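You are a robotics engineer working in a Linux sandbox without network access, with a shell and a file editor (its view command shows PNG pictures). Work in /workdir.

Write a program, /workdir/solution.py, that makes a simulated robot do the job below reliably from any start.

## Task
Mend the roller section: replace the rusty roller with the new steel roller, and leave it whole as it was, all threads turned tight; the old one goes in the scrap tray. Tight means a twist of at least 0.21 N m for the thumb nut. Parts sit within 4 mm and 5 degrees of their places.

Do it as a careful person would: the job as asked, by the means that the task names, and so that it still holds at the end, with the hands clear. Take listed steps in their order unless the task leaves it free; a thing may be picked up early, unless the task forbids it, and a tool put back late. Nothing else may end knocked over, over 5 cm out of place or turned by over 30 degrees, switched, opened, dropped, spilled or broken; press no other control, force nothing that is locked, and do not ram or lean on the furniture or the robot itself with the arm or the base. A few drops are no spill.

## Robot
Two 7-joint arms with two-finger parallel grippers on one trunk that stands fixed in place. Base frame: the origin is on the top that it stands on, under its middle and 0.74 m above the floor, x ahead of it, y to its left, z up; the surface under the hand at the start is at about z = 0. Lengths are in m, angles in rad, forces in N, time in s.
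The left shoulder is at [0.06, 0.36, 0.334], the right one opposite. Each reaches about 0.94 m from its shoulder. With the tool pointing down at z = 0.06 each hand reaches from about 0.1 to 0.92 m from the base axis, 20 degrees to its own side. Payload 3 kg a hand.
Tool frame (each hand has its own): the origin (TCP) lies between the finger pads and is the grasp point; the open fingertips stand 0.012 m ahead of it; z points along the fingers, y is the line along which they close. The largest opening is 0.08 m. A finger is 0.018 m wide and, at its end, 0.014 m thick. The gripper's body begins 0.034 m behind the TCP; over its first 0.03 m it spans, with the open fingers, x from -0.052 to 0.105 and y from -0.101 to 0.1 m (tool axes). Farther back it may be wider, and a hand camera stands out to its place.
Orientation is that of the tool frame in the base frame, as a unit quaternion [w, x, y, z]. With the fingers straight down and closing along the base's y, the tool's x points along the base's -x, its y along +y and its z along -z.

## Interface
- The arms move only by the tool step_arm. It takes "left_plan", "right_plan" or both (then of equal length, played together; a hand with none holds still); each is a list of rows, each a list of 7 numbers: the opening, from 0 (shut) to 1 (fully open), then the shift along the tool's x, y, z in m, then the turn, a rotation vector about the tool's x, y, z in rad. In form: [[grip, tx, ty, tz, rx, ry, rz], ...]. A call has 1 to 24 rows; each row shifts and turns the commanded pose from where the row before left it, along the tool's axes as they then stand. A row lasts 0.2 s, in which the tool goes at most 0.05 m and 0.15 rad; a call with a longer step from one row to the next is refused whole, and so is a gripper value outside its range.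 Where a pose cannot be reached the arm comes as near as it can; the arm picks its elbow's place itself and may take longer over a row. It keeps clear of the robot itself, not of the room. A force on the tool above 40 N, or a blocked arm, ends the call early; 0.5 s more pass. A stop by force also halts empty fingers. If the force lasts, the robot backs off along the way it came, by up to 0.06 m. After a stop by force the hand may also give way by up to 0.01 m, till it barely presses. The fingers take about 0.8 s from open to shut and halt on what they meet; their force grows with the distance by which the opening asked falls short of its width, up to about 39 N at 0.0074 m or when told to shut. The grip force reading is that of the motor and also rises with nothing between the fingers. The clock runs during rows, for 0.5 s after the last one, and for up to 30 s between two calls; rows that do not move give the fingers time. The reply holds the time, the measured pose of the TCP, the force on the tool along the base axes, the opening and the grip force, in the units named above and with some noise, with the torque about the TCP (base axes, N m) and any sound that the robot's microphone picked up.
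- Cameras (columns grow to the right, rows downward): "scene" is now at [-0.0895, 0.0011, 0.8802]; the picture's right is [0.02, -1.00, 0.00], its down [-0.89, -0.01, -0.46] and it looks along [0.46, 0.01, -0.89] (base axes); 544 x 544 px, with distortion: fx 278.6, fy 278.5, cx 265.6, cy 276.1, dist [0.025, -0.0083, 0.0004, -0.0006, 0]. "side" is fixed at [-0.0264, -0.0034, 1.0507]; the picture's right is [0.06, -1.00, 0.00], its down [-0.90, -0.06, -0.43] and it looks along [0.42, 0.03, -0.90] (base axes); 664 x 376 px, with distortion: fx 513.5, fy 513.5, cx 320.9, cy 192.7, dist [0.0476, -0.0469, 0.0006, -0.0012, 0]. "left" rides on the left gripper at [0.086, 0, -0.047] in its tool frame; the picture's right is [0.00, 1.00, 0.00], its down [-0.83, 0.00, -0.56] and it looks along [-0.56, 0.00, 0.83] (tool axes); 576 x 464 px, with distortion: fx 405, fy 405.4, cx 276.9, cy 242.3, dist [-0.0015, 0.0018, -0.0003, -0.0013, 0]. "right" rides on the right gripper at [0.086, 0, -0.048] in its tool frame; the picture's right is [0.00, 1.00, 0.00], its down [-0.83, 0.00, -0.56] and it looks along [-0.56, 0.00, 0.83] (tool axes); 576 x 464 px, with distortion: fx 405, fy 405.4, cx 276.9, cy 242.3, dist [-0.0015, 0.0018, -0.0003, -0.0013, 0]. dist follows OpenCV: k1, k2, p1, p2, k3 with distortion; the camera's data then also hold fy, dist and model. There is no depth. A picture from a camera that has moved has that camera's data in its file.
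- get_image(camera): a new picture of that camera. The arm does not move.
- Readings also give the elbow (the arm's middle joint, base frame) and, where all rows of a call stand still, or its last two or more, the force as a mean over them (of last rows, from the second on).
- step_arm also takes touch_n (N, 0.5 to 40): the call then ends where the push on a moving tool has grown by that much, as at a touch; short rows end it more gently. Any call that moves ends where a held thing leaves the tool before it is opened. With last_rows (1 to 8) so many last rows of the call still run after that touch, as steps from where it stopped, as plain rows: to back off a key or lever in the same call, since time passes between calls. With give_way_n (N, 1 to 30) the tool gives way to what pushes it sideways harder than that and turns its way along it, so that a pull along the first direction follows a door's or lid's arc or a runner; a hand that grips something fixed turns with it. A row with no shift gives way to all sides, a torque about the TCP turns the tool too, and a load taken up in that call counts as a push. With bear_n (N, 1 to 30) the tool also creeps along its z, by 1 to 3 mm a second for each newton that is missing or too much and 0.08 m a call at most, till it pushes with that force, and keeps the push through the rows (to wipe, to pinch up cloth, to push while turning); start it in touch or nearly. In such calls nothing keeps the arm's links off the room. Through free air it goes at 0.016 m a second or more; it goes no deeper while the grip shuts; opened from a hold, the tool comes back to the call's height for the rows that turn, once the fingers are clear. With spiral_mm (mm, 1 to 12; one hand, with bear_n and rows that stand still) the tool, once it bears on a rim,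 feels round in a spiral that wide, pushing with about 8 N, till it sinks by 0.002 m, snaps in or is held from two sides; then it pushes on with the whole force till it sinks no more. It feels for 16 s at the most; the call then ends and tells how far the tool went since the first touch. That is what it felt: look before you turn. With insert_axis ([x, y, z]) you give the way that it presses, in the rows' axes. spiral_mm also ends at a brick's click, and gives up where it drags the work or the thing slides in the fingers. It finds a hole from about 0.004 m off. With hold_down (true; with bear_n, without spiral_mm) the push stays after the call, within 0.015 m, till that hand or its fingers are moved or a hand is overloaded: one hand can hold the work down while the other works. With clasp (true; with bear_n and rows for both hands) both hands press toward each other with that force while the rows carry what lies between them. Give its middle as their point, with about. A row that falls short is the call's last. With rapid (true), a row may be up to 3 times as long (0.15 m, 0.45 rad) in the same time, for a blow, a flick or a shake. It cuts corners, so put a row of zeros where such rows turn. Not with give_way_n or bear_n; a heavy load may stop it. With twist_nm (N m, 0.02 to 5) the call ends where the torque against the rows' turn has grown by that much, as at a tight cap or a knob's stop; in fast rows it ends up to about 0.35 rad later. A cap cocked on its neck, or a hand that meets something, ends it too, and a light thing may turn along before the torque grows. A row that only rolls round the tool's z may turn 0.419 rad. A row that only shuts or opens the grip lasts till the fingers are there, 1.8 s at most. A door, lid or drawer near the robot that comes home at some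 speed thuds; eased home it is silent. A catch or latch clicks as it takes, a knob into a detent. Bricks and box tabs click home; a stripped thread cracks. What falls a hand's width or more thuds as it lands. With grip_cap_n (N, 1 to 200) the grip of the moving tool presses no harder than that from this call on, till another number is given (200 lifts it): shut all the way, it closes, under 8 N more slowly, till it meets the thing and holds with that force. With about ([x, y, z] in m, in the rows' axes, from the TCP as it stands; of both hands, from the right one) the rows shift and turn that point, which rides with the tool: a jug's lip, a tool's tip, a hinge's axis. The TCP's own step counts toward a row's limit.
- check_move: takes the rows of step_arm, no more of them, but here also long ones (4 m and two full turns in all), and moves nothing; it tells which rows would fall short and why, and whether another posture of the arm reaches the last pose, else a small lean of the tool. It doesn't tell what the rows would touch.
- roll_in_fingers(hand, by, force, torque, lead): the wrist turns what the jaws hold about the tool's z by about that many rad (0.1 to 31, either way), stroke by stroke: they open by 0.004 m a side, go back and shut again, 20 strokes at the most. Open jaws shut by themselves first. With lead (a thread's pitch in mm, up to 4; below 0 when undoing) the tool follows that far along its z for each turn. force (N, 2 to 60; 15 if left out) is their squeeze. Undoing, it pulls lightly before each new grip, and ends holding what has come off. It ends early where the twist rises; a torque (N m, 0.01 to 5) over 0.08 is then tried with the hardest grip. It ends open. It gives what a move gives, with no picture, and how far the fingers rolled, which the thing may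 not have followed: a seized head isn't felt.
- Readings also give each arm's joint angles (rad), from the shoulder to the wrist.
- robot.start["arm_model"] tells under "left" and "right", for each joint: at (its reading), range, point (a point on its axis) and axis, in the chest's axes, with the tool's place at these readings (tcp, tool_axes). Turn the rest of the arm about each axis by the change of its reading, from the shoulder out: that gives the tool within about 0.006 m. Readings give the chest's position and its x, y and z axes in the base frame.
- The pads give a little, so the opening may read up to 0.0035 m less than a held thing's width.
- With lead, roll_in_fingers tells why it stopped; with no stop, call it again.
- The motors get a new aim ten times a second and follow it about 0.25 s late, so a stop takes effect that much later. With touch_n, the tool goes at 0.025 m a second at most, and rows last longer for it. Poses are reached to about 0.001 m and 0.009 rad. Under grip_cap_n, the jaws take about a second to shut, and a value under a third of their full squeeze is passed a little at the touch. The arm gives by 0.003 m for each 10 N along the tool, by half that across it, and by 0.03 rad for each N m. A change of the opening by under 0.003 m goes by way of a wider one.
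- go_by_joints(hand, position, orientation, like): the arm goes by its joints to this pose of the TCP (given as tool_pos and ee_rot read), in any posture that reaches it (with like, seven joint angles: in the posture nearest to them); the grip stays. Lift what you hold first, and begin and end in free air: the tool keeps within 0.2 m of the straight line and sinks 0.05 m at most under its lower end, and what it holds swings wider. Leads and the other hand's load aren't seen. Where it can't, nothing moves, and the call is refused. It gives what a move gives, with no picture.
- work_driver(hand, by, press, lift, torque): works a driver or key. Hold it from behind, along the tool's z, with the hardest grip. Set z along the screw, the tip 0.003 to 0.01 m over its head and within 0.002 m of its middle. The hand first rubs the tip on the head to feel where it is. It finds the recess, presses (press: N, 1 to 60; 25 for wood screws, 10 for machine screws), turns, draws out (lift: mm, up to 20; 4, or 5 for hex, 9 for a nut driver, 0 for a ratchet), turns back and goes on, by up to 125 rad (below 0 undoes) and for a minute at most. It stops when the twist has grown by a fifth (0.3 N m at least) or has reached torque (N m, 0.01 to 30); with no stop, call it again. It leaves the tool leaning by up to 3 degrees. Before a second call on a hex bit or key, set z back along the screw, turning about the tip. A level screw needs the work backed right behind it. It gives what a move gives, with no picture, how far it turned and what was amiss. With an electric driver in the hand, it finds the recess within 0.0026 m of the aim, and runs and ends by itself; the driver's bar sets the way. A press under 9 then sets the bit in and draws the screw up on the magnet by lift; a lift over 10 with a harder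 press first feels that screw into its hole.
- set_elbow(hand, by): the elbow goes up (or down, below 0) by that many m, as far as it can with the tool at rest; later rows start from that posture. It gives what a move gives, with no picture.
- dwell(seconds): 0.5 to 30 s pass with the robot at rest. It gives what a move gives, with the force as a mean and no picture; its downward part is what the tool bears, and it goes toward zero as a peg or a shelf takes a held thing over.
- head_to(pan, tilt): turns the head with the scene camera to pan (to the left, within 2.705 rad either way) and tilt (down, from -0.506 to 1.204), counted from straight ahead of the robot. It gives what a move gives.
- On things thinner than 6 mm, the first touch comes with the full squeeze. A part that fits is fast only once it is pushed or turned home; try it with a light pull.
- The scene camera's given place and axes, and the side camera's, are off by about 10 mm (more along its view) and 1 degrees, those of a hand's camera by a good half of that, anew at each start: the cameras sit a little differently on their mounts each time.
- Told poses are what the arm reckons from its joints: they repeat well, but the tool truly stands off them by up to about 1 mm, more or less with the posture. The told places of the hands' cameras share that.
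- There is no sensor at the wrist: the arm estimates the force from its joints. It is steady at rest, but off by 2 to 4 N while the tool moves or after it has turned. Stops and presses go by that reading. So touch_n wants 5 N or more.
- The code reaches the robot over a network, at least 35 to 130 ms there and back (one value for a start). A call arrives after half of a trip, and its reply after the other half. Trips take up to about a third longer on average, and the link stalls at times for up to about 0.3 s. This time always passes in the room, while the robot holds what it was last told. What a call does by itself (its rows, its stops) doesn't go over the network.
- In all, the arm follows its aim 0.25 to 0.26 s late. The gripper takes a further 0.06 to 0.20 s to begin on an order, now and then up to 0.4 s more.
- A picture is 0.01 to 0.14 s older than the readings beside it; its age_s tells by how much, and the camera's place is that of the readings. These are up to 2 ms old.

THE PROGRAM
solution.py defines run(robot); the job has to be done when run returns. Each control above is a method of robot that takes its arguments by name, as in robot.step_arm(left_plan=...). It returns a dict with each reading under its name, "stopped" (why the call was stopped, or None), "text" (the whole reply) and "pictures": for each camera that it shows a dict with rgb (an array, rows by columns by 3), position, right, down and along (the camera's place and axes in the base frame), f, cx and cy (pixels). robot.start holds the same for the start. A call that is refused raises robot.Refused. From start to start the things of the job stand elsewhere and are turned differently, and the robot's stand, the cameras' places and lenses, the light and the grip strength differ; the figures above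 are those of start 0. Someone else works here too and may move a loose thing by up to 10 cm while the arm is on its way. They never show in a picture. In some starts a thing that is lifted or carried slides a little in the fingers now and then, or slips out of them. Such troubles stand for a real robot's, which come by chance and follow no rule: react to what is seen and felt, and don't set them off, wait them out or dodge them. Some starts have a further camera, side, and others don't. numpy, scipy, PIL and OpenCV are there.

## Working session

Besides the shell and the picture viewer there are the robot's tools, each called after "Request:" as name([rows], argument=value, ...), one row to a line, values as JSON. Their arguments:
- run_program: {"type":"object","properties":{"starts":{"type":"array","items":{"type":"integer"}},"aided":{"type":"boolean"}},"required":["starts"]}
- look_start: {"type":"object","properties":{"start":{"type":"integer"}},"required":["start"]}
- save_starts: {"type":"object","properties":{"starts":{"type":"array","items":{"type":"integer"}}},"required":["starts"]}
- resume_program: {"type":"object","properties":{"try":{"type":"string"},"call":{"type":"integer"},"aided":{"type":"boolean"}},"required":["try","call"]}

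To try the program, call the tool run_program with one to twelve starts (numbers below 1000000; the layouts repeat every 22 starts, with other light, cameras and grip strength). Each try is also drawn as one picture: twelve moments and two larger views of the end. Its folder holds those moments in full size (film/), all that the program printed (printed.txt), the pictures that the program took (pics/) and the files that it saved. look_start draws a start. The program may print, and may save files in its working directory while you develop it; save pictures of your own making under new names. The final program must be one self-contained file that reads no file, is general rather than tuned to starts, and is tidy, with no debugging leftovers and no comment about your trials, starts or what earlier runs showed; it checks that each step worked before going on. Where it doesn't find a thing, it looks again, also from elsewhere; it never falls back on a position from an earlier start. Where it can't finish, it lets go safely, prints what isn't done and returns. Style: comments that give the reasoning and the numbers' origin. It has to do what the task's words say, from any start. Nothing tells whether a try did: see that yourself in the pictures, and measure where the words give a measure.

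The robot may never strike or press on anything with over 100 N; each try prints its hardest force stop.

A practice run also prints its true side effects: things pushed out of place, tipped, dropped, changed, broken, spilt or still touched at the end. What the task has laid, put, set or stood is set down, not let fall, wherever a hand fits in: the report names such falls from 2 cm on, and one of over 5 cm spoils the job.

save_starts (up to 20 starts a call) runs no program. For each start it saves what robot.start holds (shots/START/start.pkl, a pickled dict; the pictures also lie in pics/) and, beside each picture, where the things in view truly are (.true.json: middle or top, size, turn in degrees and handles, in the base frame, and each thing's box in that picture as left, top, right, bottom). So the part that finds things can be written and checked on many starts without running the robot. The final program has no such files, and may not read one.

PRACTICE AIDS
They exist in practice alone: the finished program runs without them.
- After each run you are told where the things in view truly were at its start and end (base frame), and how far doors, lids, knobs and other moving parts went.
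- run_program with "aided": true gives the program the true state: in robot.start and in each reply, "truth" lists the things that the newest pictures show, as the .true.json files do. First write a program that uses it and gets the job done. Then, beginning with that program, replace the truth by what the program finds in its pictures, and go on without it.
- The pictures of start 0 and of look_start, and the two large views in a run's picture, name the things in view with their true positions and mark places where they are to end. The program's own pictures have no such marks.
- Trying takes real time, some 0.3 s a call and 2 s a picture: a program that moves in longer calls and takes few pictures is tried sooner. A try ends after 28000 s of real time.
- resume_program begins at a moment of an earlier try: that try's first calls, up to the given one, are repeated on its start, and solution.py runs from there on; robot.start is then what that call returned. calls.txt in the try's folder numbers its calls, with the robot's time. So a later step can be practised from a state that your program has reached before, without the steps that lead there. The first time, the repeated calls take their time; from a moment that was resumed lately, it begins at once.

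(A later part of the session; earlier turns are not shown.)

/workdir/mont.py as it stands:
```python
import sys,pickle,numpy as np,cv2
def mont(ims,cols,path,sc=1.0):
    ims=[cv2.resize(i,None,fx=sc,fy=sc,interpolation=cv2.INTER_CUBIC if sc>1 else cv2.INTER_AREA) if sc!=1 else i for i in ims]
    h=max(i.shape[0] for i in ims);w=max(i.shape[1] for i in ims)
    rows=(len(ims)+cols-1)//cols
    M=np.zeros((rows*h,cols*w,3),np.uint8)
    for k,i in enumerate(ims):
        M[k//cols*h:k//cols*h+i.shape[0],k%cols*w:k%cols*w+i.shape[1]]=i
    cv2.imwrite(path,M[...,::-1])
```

View /workdir/v/scenes0.png

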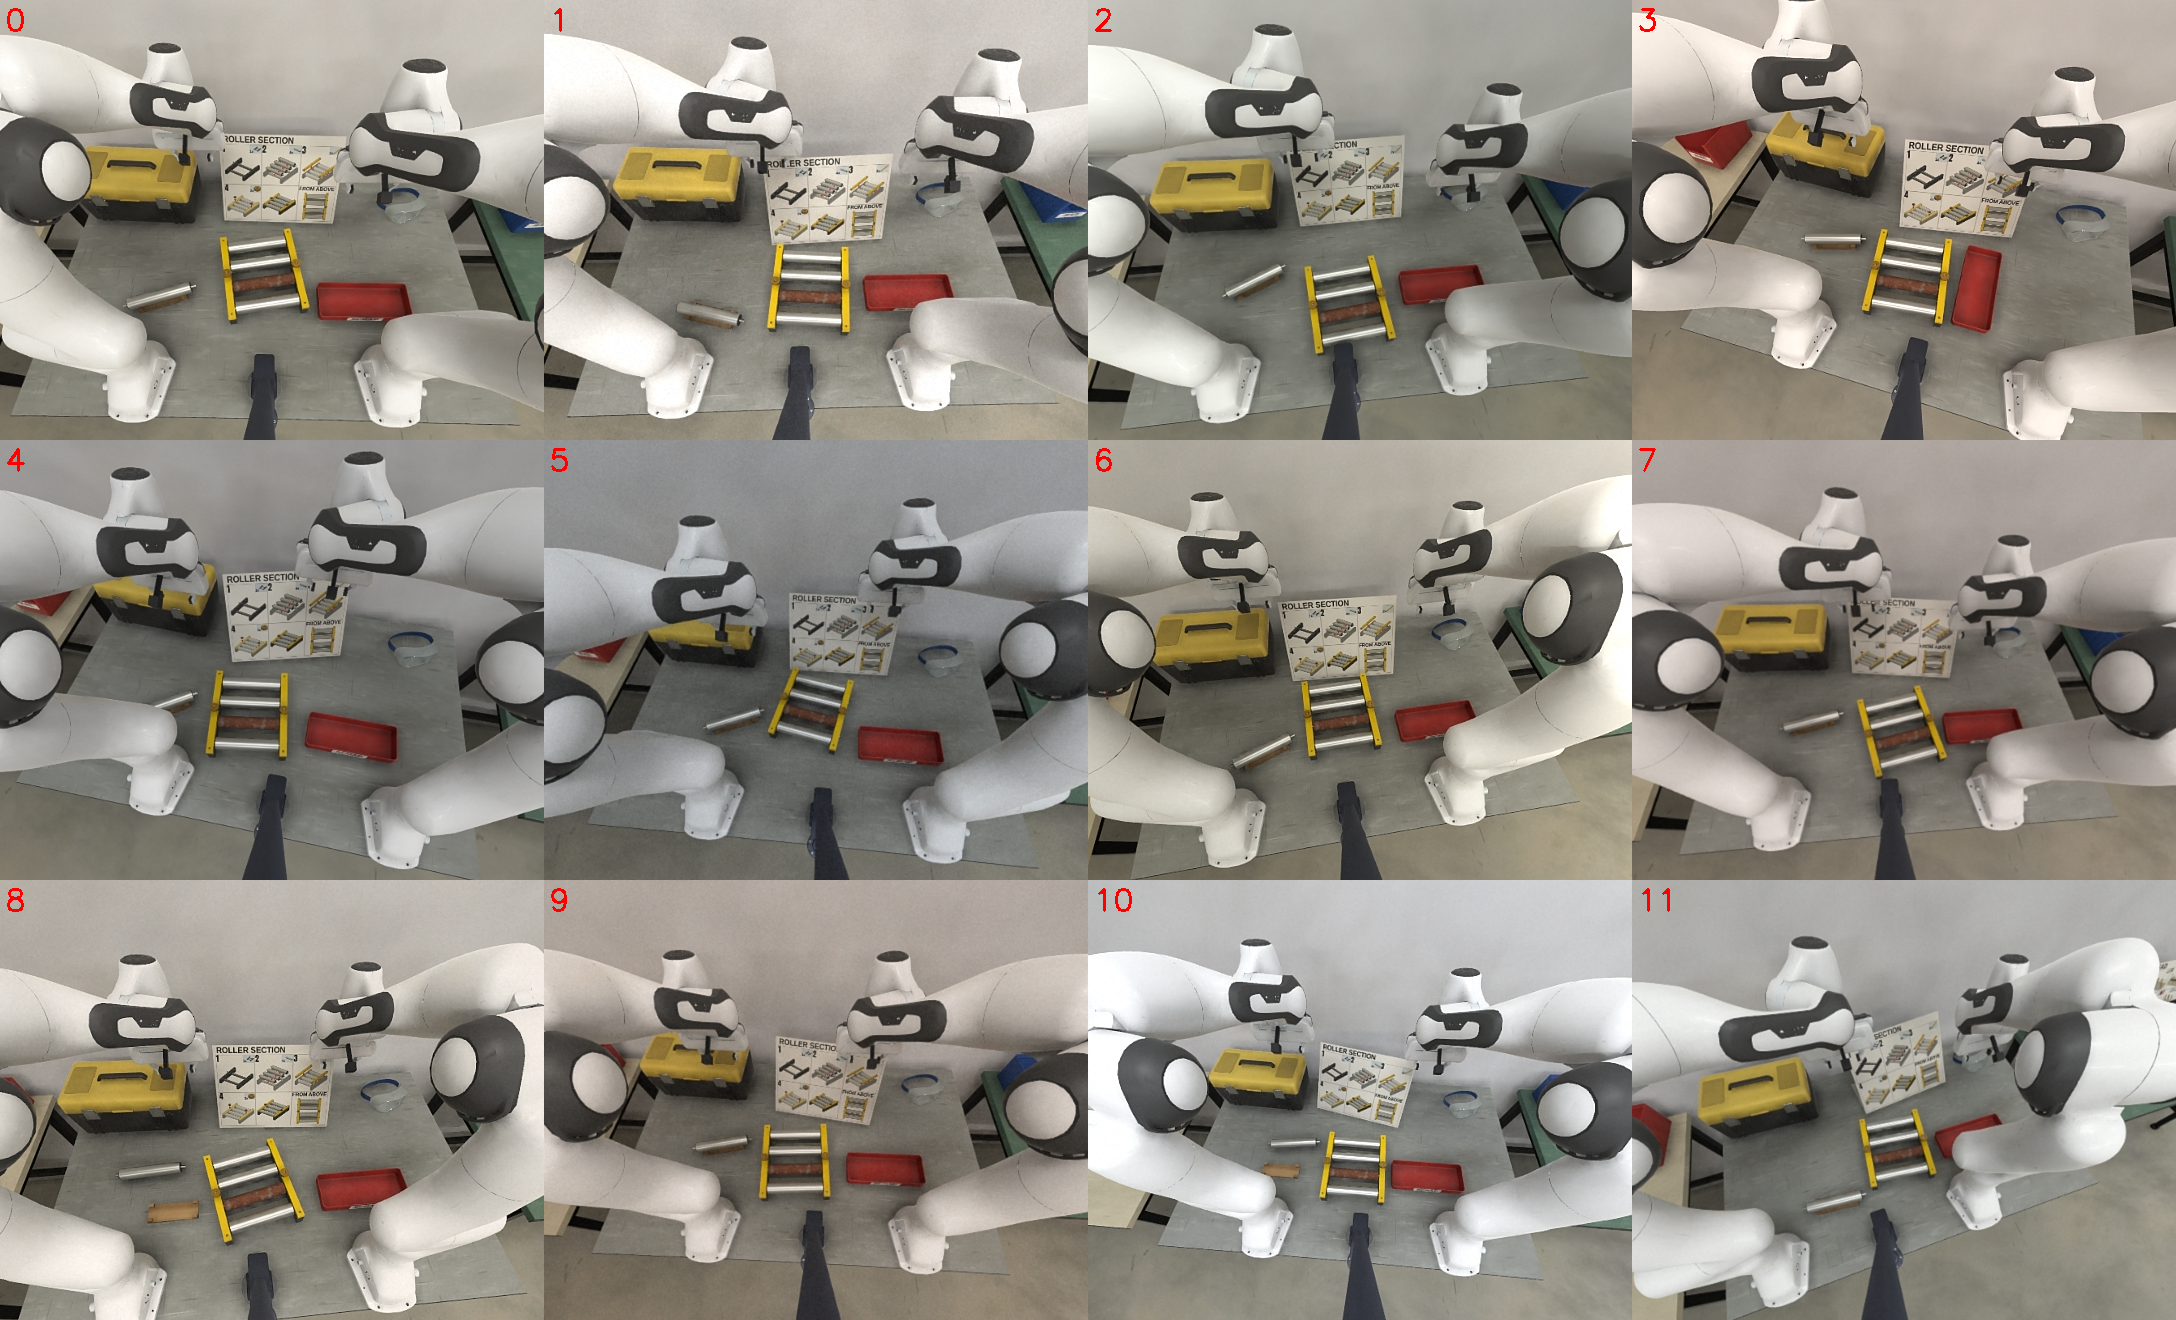

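View /workdir/v/scenes1.png

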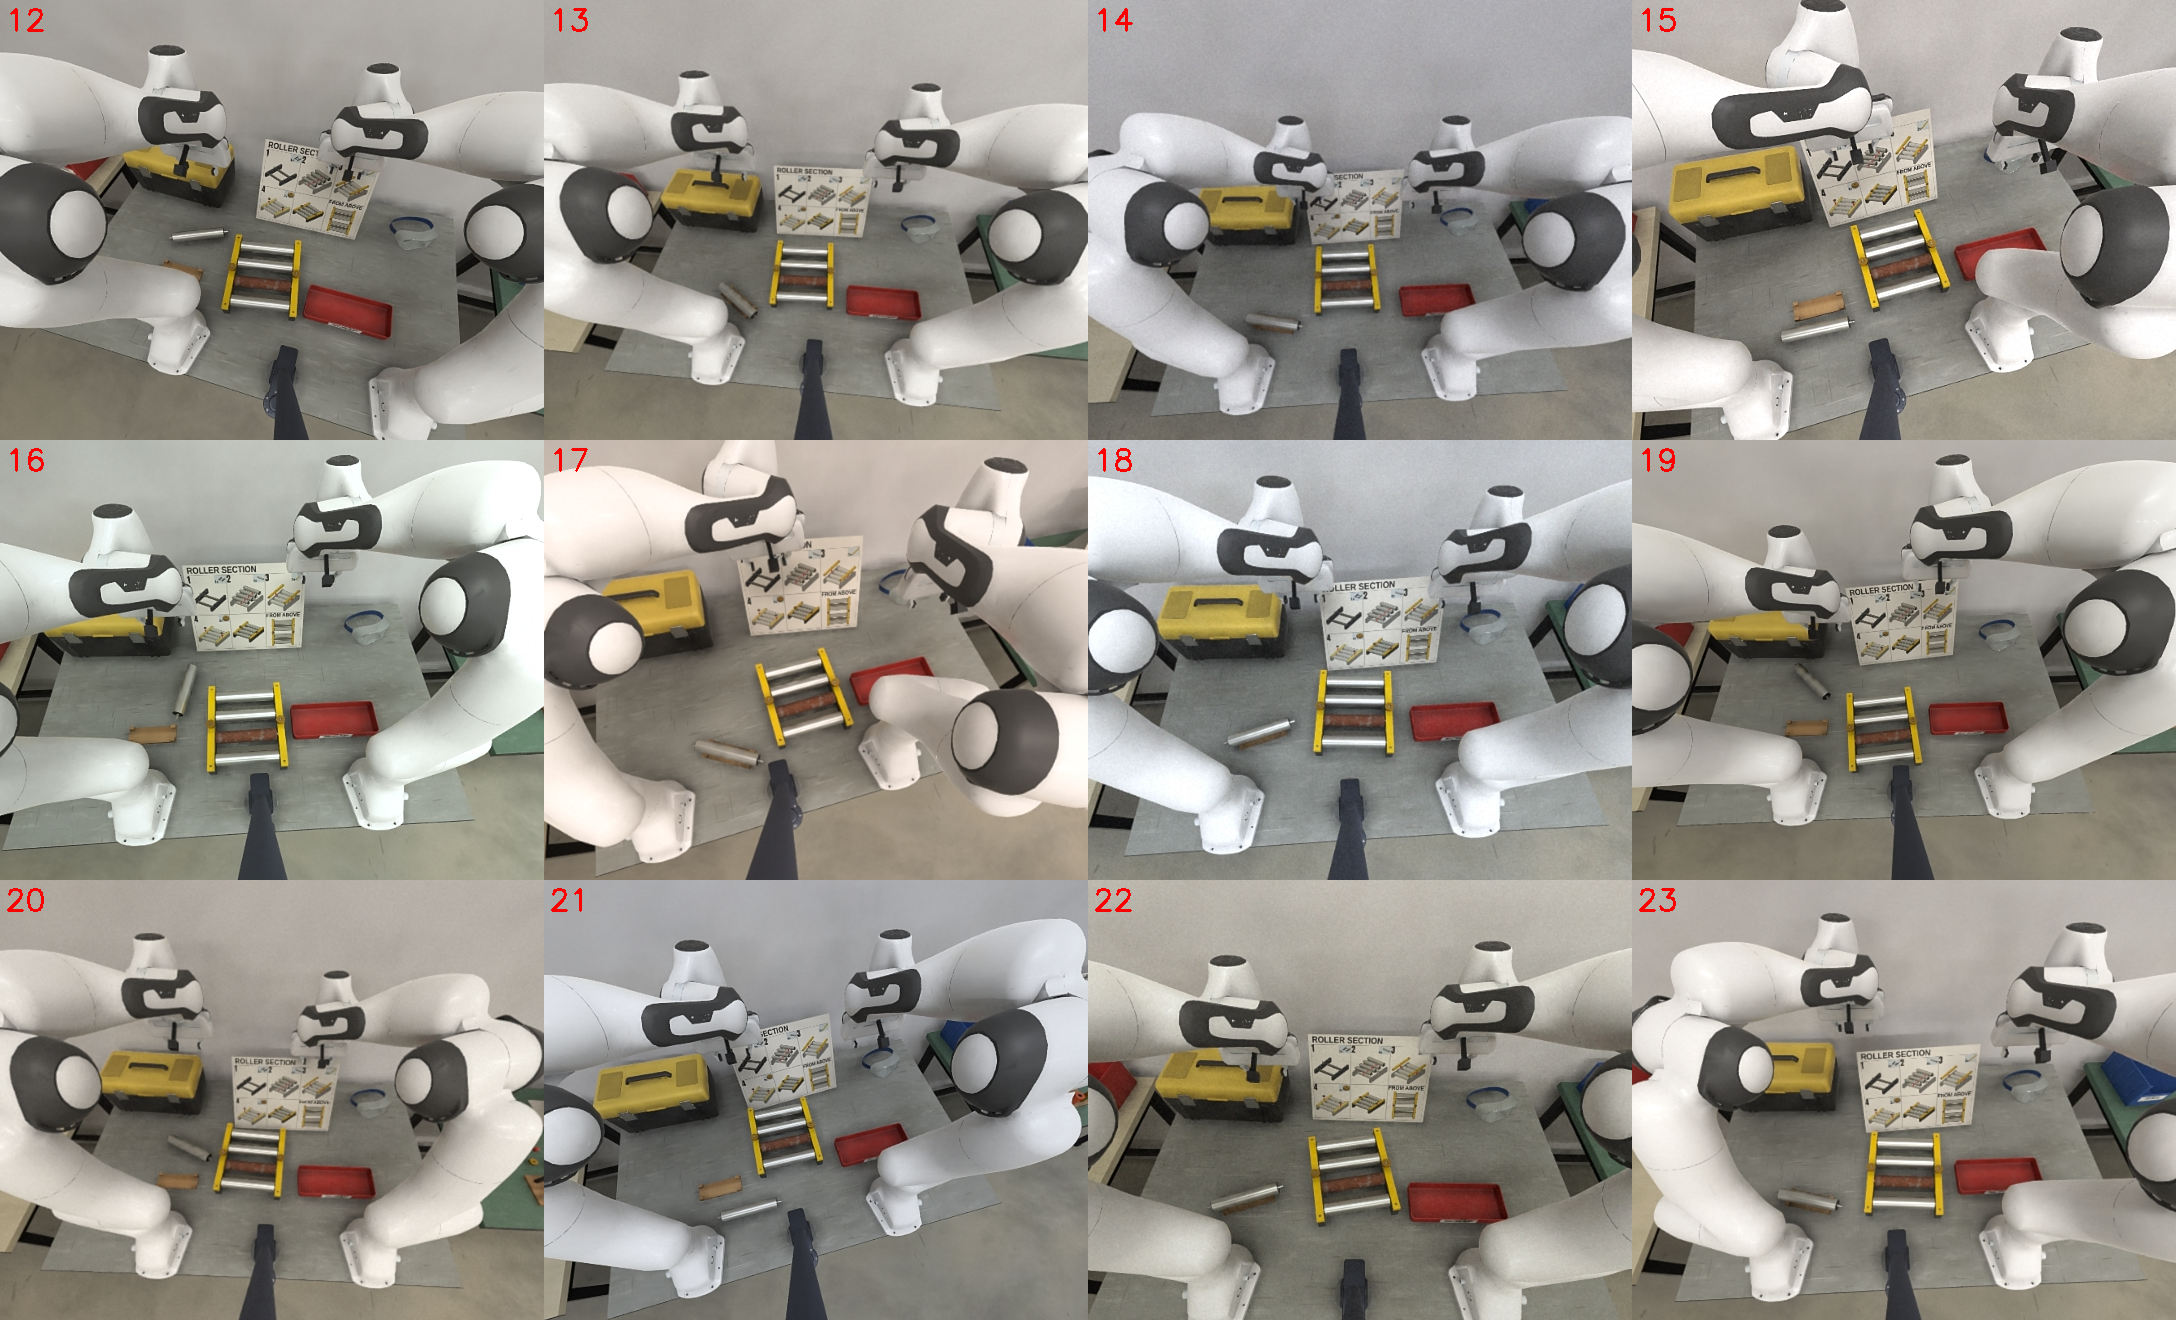

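```bash
cd /workdir; cat > lib0.py <<'E'
import numpy as np, cv2, json, pickle
from scipy.spatial.transform import Rotation as Rot

def quat_R(q):
    return Rot.from_quat([q[1],q[2],q[3],q[0]]).as_matrix()
def down(yaw=0.0, pitch=0.0, roll=0.0):
    """tool down; yaw 0: x along -base x."""
    R0=np.diag([-1.0,1,-1])
    return Rot.from_rotvec([0,0,yaw]).as_matrix()@R0@Rot.from_rotvec([0,pitch,0]).as_matrix()@Rot.from_rotvec([roll,0,0]).as_matrix()

class Arm:
    def __init__(s,robot,side):
        s.r=robot; s.side=side
        s.take(robot.start)
        s.p=s.mp.copy(); s.R=s.mR.copy(); s.grip=min(1,s.gap/0.08)
    def take(s,rep):
        s.rep=rep
        s.mp=np.array(rep[s.side+'_tool_pos']); s.mR=quat_R(rep[s.side+'_ee_rot'])
        s.gap=rep[s.side+'_finger_gap']; s.force=np.array(rep[s.side+'_wrist_force'])
    def sync(s):
        s.p=s.mp.copy(); s.R=s.mR.copy()
    def rows(s,p,R,grip,step=0.04,turn=0.13,p0=None,R0=None):
        p0=s.p if p0 is None else p0; R0=s.R if R0 is None else R0
        w=Rot.from_matrix(R0.T@R).as_rotvec()
        n=int(max(1,np.ceil(np.linalg.norm(p-p0)/step),np.ceil(np.linalg.norm(w)/turn)))
        out=[];Rk=R0
        for k in range(n):
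            out.append([grip]+list(Rk.T@(p-p0)/n)+list(w/n))
            Rk=Rk@Rot.from_rotvec(w/n).as_matrix()
        return out
    def go(s,p=None,R=None,grip=None,step=0.04,hold=0,**kw):
        p=s.p if p is None else np.array(p,float); R=s.R if R is None else R
        if grip is not None: s.grip=grip
        rows=s.rows(p,R,s.grip,step)+[[s.grip,0,0,0,0,0,0]]*hold
        for i in range(0,len(rows),24):
            rep=s.r.step_arm(**{s.side+'_plan':[[float(x) for x in r] for r in rows[i:i+24]]},**kw)
            s.take(rep)
            if rep['stopped']: 
                print('STOPPED',rep['stopped']); s.sync(); return rep
        s.p=p;s.R=R
        return rep
    def log(s,tag):
        e=Rot.from_matrix(s.R.T@s.mR).as_rotvec()
        print(tag,'t',s.rep['t'],'pos',s.mp,'err',np.round((s.mp-s.p)*1000,1),np.round(e,3),'F',s.force,'T',s.rep[s.side+'_torque'],'gap',s.gap,s.rep[s.side+'_finger_force'],'q',s.rep[s.side+'_joint angles'])
E
cat > ex1.py <<'E'
def run(robot):
    tr=robot.start['truth']
    print(type(tr)); print(tr)
    L=Arm(robot,'left'); Rr=Arm(robot,'right')
    T=tr['things'] if isinstance(tr,dict) else tr
    fr=[t for t in T if t['name']=='roller section frame'][0]
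    c=np.array(fr['centre']); yaw=np.radians(fr['yaw']+90)
    nuts=sorted([np.array(t['centre']) for t in T if t['name']=='thumb nut'],key=lambda p:p[1])
    rep=L.go([0.45,0.35,0.35],down(0)); print(rep['text']); print(list(rep), list(rep['pictures']))
    def shot(A,tag):
        A.log(tag)
        r=robot.get_image(camera=A.side)
        return r
    Rr.go([0.40,-0.05,0.36],down(0,pitch=-0.6)); r=shot(Rr,'leaf'); print(r['text']); print(list(r))
    Rr.go([0.50,-0.14,0.30],down(0,pitch=-0.6)); shot(Rr,'leaf')
    Rr.go([0.50,0.04,0.30],down(0,pitch=-0.6)); shot(Rr,'leaf')
    Rr.go([0.30,0.0,0.33],down(0)); shot(Rr,'frame')
    n=nuts[0]
    Rr.go(n+[0,0,0.12],down(yaw)); shot(Rr,'nut')
    Rr.go(n+[0,0,0.05],down(yaw)); shot(Rr,'nut')
    Rr.go(n+[0,0,0.02],down(yaw)); shot(Rr,'nut')
    Rr.go(n+[0,0,0.10],down(yaw+np.pi/2)); shot(Rr,'nut')
    Rr.go(n+[0,0,0.04],down(yaw+np.pi/2)); shot(Rr,'nut')
    Rr.go(n+[0,0,0.10],down(yaw))
    Rr.go(n+[0,0,0.10],down(yaw-np.pi/2)); shot(Rr,'nut')
    Rr.go(n+[0,0,0.04],down(yaw-np.pi/2)); shot(Rr,'nut')
    Rr.go(n+[0,0,0.15],down(yaw))
    L.go([0.25,0.345,0.2],down(0)); shot(L,'roller')
    Rr.go([0.25,-0.315,0.2],down(0)); shot(Rr,'tray')
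E
cat lib0.py ex1.py > solution.py
```

```text
(no output)
```

Request:
run_program(starts=[0], aided=true)

```text
start 0: the program ran to its end; ended at 33 s after 29 calls; force stops 0; side effects: none; picture: runs/003_start0/film.png
truly, at the start (base frame, m): roller section frame middle [0.354, 0.014, 0.039], turned -80.0 degrees; steel roller middle [0.244, -0.006, 0.045], turned -80.0 degrees; steel roller middle [0.273, 0.345, 0.028], turned -71.0 degrees; steel roller middle [0.391, 0.021, 0.045], turned -80.0 degrees; steel roller middle [0.465, 0.034, 0.045], turned -80.0 degrees; yellow keeper bar middle [0.334, 0.127, 0.057], turned -80.0 degrees; yellow keeper bar middle [0.374, -0.098, 0.057], turned -80.0 degrees; thumb nut middle [0.334, 0.127, 0.072], turned -80.0 degrees; thumb nut middle [0.374, -0.098, 0.072], turned -80.0 degrees; rusty roller middle [0.317, 0.008, 0.045], turned -80.0 degrees; scrap tray top [0.265, -0.315, 0.004], turned -90.0 degrees; tool box lid middle [0.689, 0.47, 0.167], turned to -0.0 degrees (shut 0.0, open 105.0); leaflet middle [0.695, -0.045, 0.133], turned -91.0 degrees; tool box middle [0.69, 0.47, 0.062], turned -92.0 degrees; scrap tray middle [0.265, -0.315, 0.02], turned -90.0 degrees; safety goggles middle [0.68, -0.52, 0.037], turned -65.0 degrees
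truly, at the end (base frame, m): roller section frame middle [0.354, 0.014, 0.039], turned -80.0 degrees; steel roller middle [0.244, -0.006, 0.045], turned -80.0 degrees; steel roller middle [0.273, 0.345, 0.028], turned -71.0 degrees; steel roller middle [0.391, 0.021, 0.045], turned -80.0 degrees; steel roller middle [0.465, 0.034, 0.045], turned -80.0 degrees; yellow keeper bar middle [0.334, 0.127, 0.057], turned -80.0 degrees; yellow keeper bar middle [0.374, -0.098, 0.057], turned -80.0 degrees; thumb nut middle [0.334, 0.127, 0.072], turned -80.0 degrees; thumb nut middle [0.374, -0.098, 0.072], turned -80.0 degrees; rusty roller middle [0.317, 0.008, 0.045], turned -80.0 degrees; scrap tray top [0.265, -0.315, 0.004], turned -90.0 degrees; scrap tray middle [0.265, -0.315, 0.02], turned -90.0 degrees; roller cradle middle [0.273, 0.345, 0.01], turned -71.0 degrees; tool box lid middle [0.689, 0.47, 0.167], turned to -0.0 degrees (shut 0.0, open 105.0)
truly, parts that move: tool box lid turns from 0 (shut) to 105 (open) degrees: -0 at the start, -0 to -0 on the way, -0 at the end
03  0.006] F [-2.3  0.   0.4] T [0.01, -0.12, -0.06] gap 0.0799 0.0 q [0.086, -0.616, 0.735, 2.632, -0.051, 0.555, 0.855]
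taken
['stopped', 'text', 'taken', 'truth', 'pictures']
leaf t 5.0 pos [ 0.4997 -0.1394  0.2999] err [-0.3  0.6 -0.1] [-0.003  0.003 -0.001] F [-0.1 -0.9 -0.4] T [0.05, -0.1, 0.01] gap 0.0799 0.0 q [-0.197, -0.365, 0.693, 2.674, -0.236, 0.23, 0.737]
leaf t 6.7 pos [0.5    0.0407 0.3002] err [0.  0.7 0.2] [ 0.002  0.001 -0.001] F [-0.4 -0.3 -1. ] T [0.08, 0.03, -0.02] gap 0.0799 0.0 q [-0.96, -0.201, 1.719, 2.26, -0.501, 0.473, 1.211]
frame t 8.8 pos [0.2993 0.0007 0.3306] err [-0.7  0.7  0.6] [ 0.    -0.004 -0.002] F [-0.4  0.  -1.1] T [-0.08, -0.06, 0.06] gap 0.0799 0.0 q [0.159, -0.482, 0.763, 2.428, 0.365, 1.101, 0.689]
nut t 10.5 pos [ 0.3732 -0.0974  0.1922] err [-0.8  0.6  0.2] [-0.003  0.006 -0.002] F [-0.4 -0.1  1. ] T [-0.08, -0.08, 0.1] gap 0.0799 0.1 q [0.04, -0.22, 0.684, 2.674, 0.236, 0.654, 0.349]
nut t 11.5 pos [ 0.3737 -0.0978  0.1222] err [-0.3  0.2  0.2] [-0.002  0.004 -0.002] F [-0.3 -1.2  1.8] T [0.16, 0.0, -0.02] gap 0.0799 0.0 q [-0.033, 0.037, 0.717, 2.7, -0.052, 0.417, 0.557]
nut t 12.3 pos [ 0.3727 -0.0973  0.0919] err [-1.3  0.7 -0.1] [-0.002  0.002 -0.002] F [ 0.8 -0.4  0.3] T [0.05, 0.19, 0.03] gap 0.0799 0.1 q [0.003, 0.161, 0.635, 2.688, -0.283, 0.337, 0.723]
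nut t 15.7 pos [ 0.3733 -0.097   0.1732] err [-0.7  1.   1.2] [-0.005  0.004 -0.002] F [ 1.4 -2.   0.8] T [0.16, -0.16, 0.07] gap 0.0799 0.0 q [-0.059, -0.168, 0.789, 2.683, 0.213, 0.593, -1.203]
nut t 16.7 pos [ 0.3738 -0.0976  0.113 ] err [-0.2  0.4  1. ] [-0.005  0.004  0.   ] F [ 1.5 -2.4  1.6] T [0.12, -0.24, 0.15] gap 0.0799 0.1 q [-0.124, 0.084, 0.789, 2.695, -0.159, 0.398, -0.934]
nut t 23.1 pos [ 0.3732 -0.0981  0.1732] err [-0.8 -0.1  1.2] [0.003 0.    0.003] F [-1.5  1.8  1.5] T [-0.28, 0.11, -0.17] gap 0.0799 0.0 q [-0.375, -0.264, 1.131, 2.674, 0.415, 0.627, 1.796]
nut t 24.8 pos [ 0.3729 -0.0985  0.1128] err [-1.1 -0.5  0.8] [0.001 0.002 0.   ] F [-0.9  2.4 -0.5] T [-0.25, 0.22, -0.14] gap 0.0799 0.0 q [-0.932, -0.476, 1.777, 2.634, 0.911, 0.607, 1.452]
roller t 30.6 pos [0.2937 0.3463 0.2325] err [43.7  1.3 32.5] [ 0.002 -0.002  0.002] F [ 0.1 -1.5  0. ] T [0.33, -0.16, -0.19] gap 0.0799 0.0 q [0.983, -1.607, -1.045, 3.033, -1.052, 1.66, 0.888]
tray t 33.0 pos [ 0.2806 -0.2626  0.2069] err [30.6 52.4  6.9] [ 0.004  0.004 -0.042] F [-0.2 -0.2 -0.3] T [-0.03, 0.01, 0.07] gap 0.0799 0.0 q [-0.571, -1.719, 1.211, 3.033, 1.225, 1.756, -0.51]
```

```bash
cd /workdir; ls runs/003_start0 runs/003_start0/*/; cat runs/003_start0/calls.txt | cut -c1-200; head -c 7000 runs/003_start0/printed.txt | tail -c 4000
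```

```text
runs/003_start0:
calls.txt
film
film.png
pics
printed.txt
solution.py

runs/003_start0/film/:
00_0s.png
01_5s.png
02_5s.png
03_10s.png
04_10s.png
05_16s.png
06_16s.png
07_23s.png
08_23s.png
09_31s.png
10_31s.png
11_33s.png

runs/003_start0/pics/:
000_left.json
000_left.png
000_right.json
000_right.png
000_scene.json
000_scene.png
000_side.json
000_side.png
003_right.json
003_right.png
005_right.json
005_right.png
008_right.json
008_right.png
010_right.json
010_right.png
013_right.json
013_right.png
015_right.json
015_right.png
017_right.json
017_right.png
020_right.json
020_right.png
022_right.json
022_right.png
026_right.json
026_right.png
028_right.json
028_right.png
032_left.json
032_left.png
034_right.json
034_right.png
1 1.8 s step_arm
2 3.6 s step_arm
3 3.6 s get_image
4 5.0 s step_arm
5 5.0 s get_image
6 6.7 s step_arm
7 6.7 s get_image
8 8.8 s step_arm
9 8.8 s get_image
10 10.5 s step_arm
11 10.6 s get_image
12 11.5 s step_arm
13 11.6 s get_image
14 12.3 s step_arm
15 12.4 s get_image
16 15.7 s step_arm
17 15.7 s get_image
18 16.7 s step_arm
19 16.7 s get_image
20 19.9 s step_arm
21 23.1 s step_arm
22 23.1 s get_image
23 24.8 s step_arm
24 24.8 s get_image
25 28.0 s step_arm
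26 30.6 s step_arm
27 30.6 s get_image
28 33.0 s step_arm
29 33.1 s get_image
0.0, 0.04]}, {'name': 'safety goggles', 'centre': [0.68, -0.52, 0.037], 'size': [0.164, 0.159, 0.076], 'yaw': -65.0, 'tilt': 1, 'foot_top_z': [-0.001, 0.076]}]
t: 1.8
left_tool_pos: [0.4497, 0.3494, 0.3502]
left_ee_rot: [0.003, 0.0, 1.0, -0.001]
left_wrist_force: [1.1, -0.1, 0.2]
left_torque: [0.27, 0.01, -0.12]
left_finger_gap: 0.0799
left_finger_force: 0.0
left_joint angles: [0.058, -0.504, -0.028, 2.529, -0.014, 1.114, 0.038]
left_elbow: [-0.02, 0.3671, 0.6511]
right_tool_pos: [0.4552, -0.2631, 0.33]
right_ee_rot: [0.001, -0.001, 1.0, -0.001]
right_wrist_force: [-0.3, 0.5, 0.4]
right_torque: [-0.03, -0.05, 0.0]
right_finger_gap: 0.0799
right_finger_force: 0.0
right_joint angles: [0.086, -0.431, 0.147, 2.517, 0.068, 1.052, 0.182]
right_elbow: [0.0009, -0.353, 0.6551]
left joints allow a turn about the tool's z of: [4.538, -2.967]
chest position: [-0.0002, 0.0, 0.3339]
chest axes: [[1.0, 0.0001, 0.0], [-0.0001, 1.0, 0.0], [0.0, 0.0, 1.0]]
head pan, tilt: [0.016, 1.093]
['stopped', 'text', 't', 'left_tool_pos', 'left_ee_rot', 'left_wrist_force', 'left_torque', 'left_finger_gap', 'left_finger_force', 'left_joint angles', 'left_elbow', 'right_tool_pos', 'right_ee_rot', 'right_wrist_force', 'right_torque', 'right_finger_gap', 'right_finger_force', 'right_joint angles', 'right_elbow', "left joints allow a turn about the tool's z of", 'chest position', 'chest axes', 'head pan, tilt', 'truth', 'pictures'] []
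leaf t 3.6 pos [ 0.3993 -0.0492  0.3598] err [-0.7  0.8 -0.2] [ 0.002 -0.003  0.006] F [-2.3  0.   0.4] T [0.01, -0.12, -0.06] gap 0.0799 0.0 q [0.086, -0.616, 0.735, 2.632, -0.051, 0.555, 0.855]
taken
['stopped', 'text', 'taken', 'truth', 'pictures']
leaf t 5.0 pos [ 0.4997 -0.1394  0.2999] err [-0.3  0.6 -0.1] [-0.003  0.003 -0.001] F [-0.1 -0.9 -0.4] T [0.05, -0.1, 0.01] gap 0.0799 0.0 q [-0.197, -0.365, 0.693, 2.674, -0.236, 0.23, 0.737]
leaf t 6.7 pos [0.5    0.0407 0.3002] err [0.  0.7 0.2] [ 0.002  0.001 -0.001] F [-0.4 -0.3 -1. ] T [0.08, 0.03, -0.02] gap 0.0799 0.0 q [-0.96, -0.201, 1.719, 2.26, -0.501, 0.473, 1.211]
frame t 8.8 pos [0.2993 0.0007 0.3306] err [-0.7  0.7  0.6] [ 0.    -0.004 -0.002] F [-0.4  0.  -1.1] T [-0.08, -0.06, 0.06] gap 0.0799 0.0 q [0.159, -0.482, 0.763, 2.428, 0.365, 1.101, 0.689]
nut t 10.5 pos [ 0.3732 -0.0974  0.1922] err [-0.8  0.6  0.2] [-0.003  0.006 -0.002] F [-0.4 -0.1  1. ] T [-0.08, -0.08, 0.1] gap 0.0799 0.1 q [0.04, -0.22, 0.684, 2.674, 0.236, 0.654, 0.349]
nut t 11.5 pos [ 0.3737 -0.0978  0.1222] err [-0.3  0.2  0.2] [-0.002  0.004 -0.002] F [-0.3 -1.2  1.8] T [0.16, 0.0, -0.02] gap 0.0799 0.0 q [-0.033, 0.037, 0.717, 2.7, -0.052, 0.417, 0.557]
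nut t 12.3 pos [ 0.3727 -0.0973  0.0919] err [-1.3  0.7 -0.1] [-0.002  0.002 -0.002] F [ 0.8 -0.4  0.3] T [0.05, 0.19, 0.03] gap 0.0799 0.1 q [0.003, 0.161, 0.635, 2.688, -0.283, 0.337, 0.723]
nut t 15.7 pos [ 0.3733 -0.097   0.1732] err [-0.7  1.   1.2] [-0.005  0.004 -0.002] F [ 1.4 -2.   0.8] T [0.16, -0.16, 0.07] gap 0.0799 0.0 q [-0.059, -0.168, 0.789, 2.683, 0.213, 0.593, -1.203]
nut t 16.7 pos [ 0.3738 -0.0976  0.113 ] err [-0.2  0.4  1. ] [-0.005  0.004  0.   ] F [ 1.5 -2.4  1.6] T [0.12, -0.24, 0.15] gap 0.0799 0.1 q [-0.124, 0.084, 0.789, 2.695, -0.159, 0.398, -0.934]
nut t 23.1 pos [ 0.3732 -0.0981  0.1732] err [-0.8 -0.1  1.2] [0.003 0.    0.003] F [-1.5  1.8  1.5] T [-0.28, 0.11, -0.17] gap 0.0799 0.0 q [-0.375, -0.264, 1.131, 2.674, 0.415, 0.627, 1.796]
nut t 24.8 pos [ 0.3729 -0.0985  0.1128] err [-1.1 -0.5  0.8] [0.001 0.002 0.   ] F [-0.9  2.4 -0.5] T [-0.25, 0.22, -0.14] gap 0.0799 0.0 q [-0.932, -0.476, 1.777, 2.634, 0.911, 0.607, 1.452]
roller t 30.6 pos [0.2937 0.3463 0.2325] err [43.7  1.3 32.5] [ 0.002 -0.002  0.002] F [ 0.1 -1.5  0. ] T [0.33, -0.16, -0.19] gap 0.0799 0.0 q [0.983, -1.607, -1.045, 3.033, -1.052, 1.66, 0.888]
tray t 33.0 pos [ 0.2806 -0.2626  0.2069] err [30.6 52.4  6.9] [ 0.004  0.004 -0.042] F [-0.2 -0.2 -0.3] T [-0.03, 0.01, 0.07] gap 0.0799 0.0 q [-0.571, -1.719, 1.211, 3.033, 1.225, 1.756, -0.51]
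```

View /workdir/runs/003_start0/film.png

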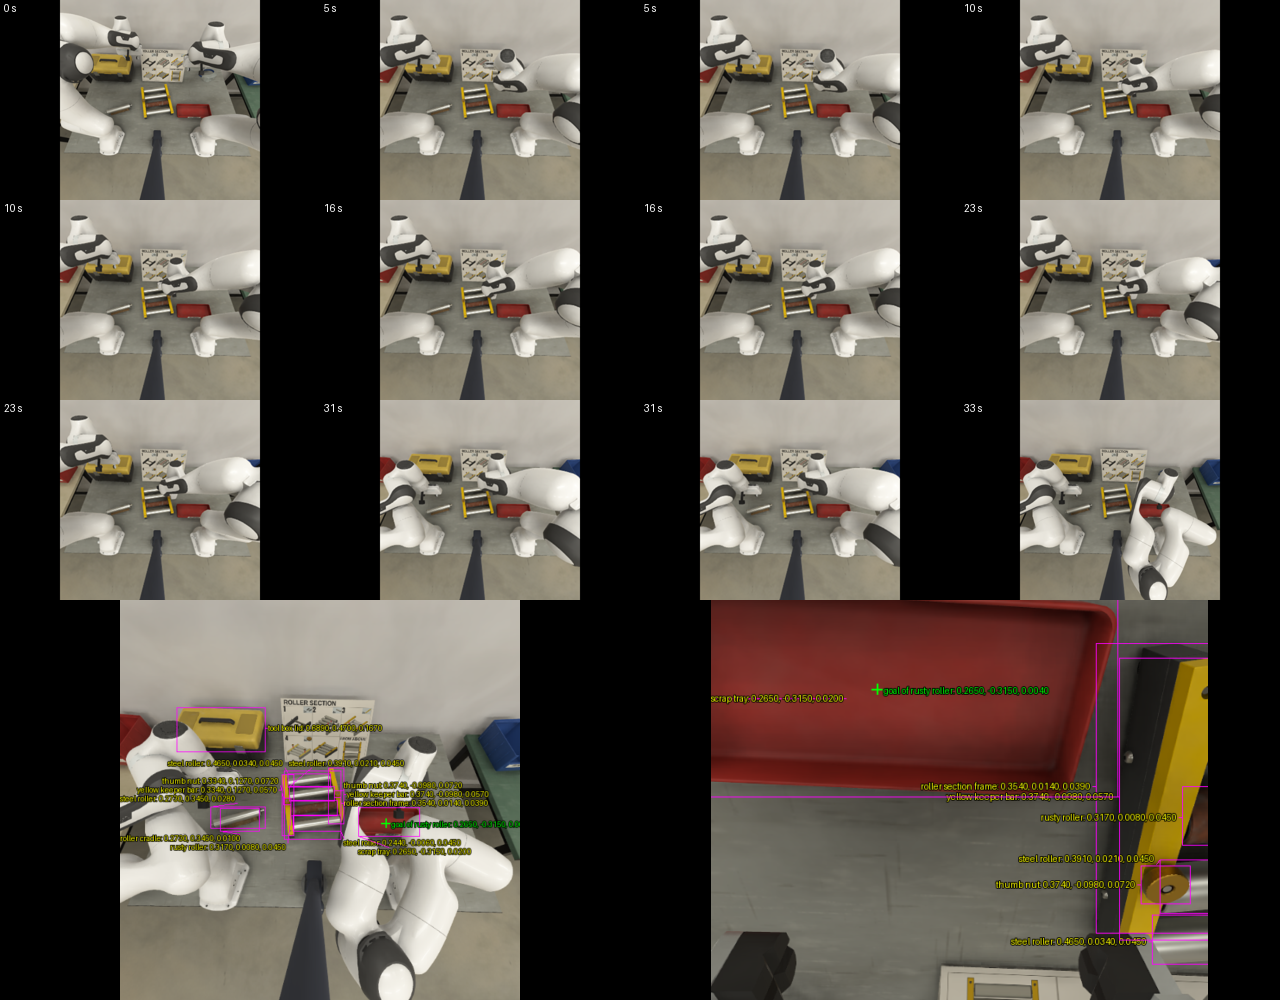

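```bash
cd /workdir; cat > show.py <<'E'
import sys,glob,cv2,os
from mont import mont
# show.py rundir out cols scale names...
d,out,cols,sc=sys.argv[1:5]
names=sys.argv[5:]
fs=[f for f in sorted(glob.glob(d+'/pics/*.png')) if (not names and not os.path.basename(f).startswith('000')) or any(os.path.basename(f).startswith(n) for n in names)]
ims=[]
for f in fs:
    i=cv2.imread(f)[...,::-1].copy(); cv2.putText(i,os.path.basename(f)[:-4],(3,14),0,0.5,(0,255,255),1); ims.append(i)
mont(ims,int(cols),out,float(sc))
E
python3 show.py runs/003_start0 v/a.png 2 1.6 003 005 008 010;  python3 show.py runs/003_start0 v/b.png 3 1.2 013 015 017 020 022 026 028 032 034
```

```text
(no output)
```

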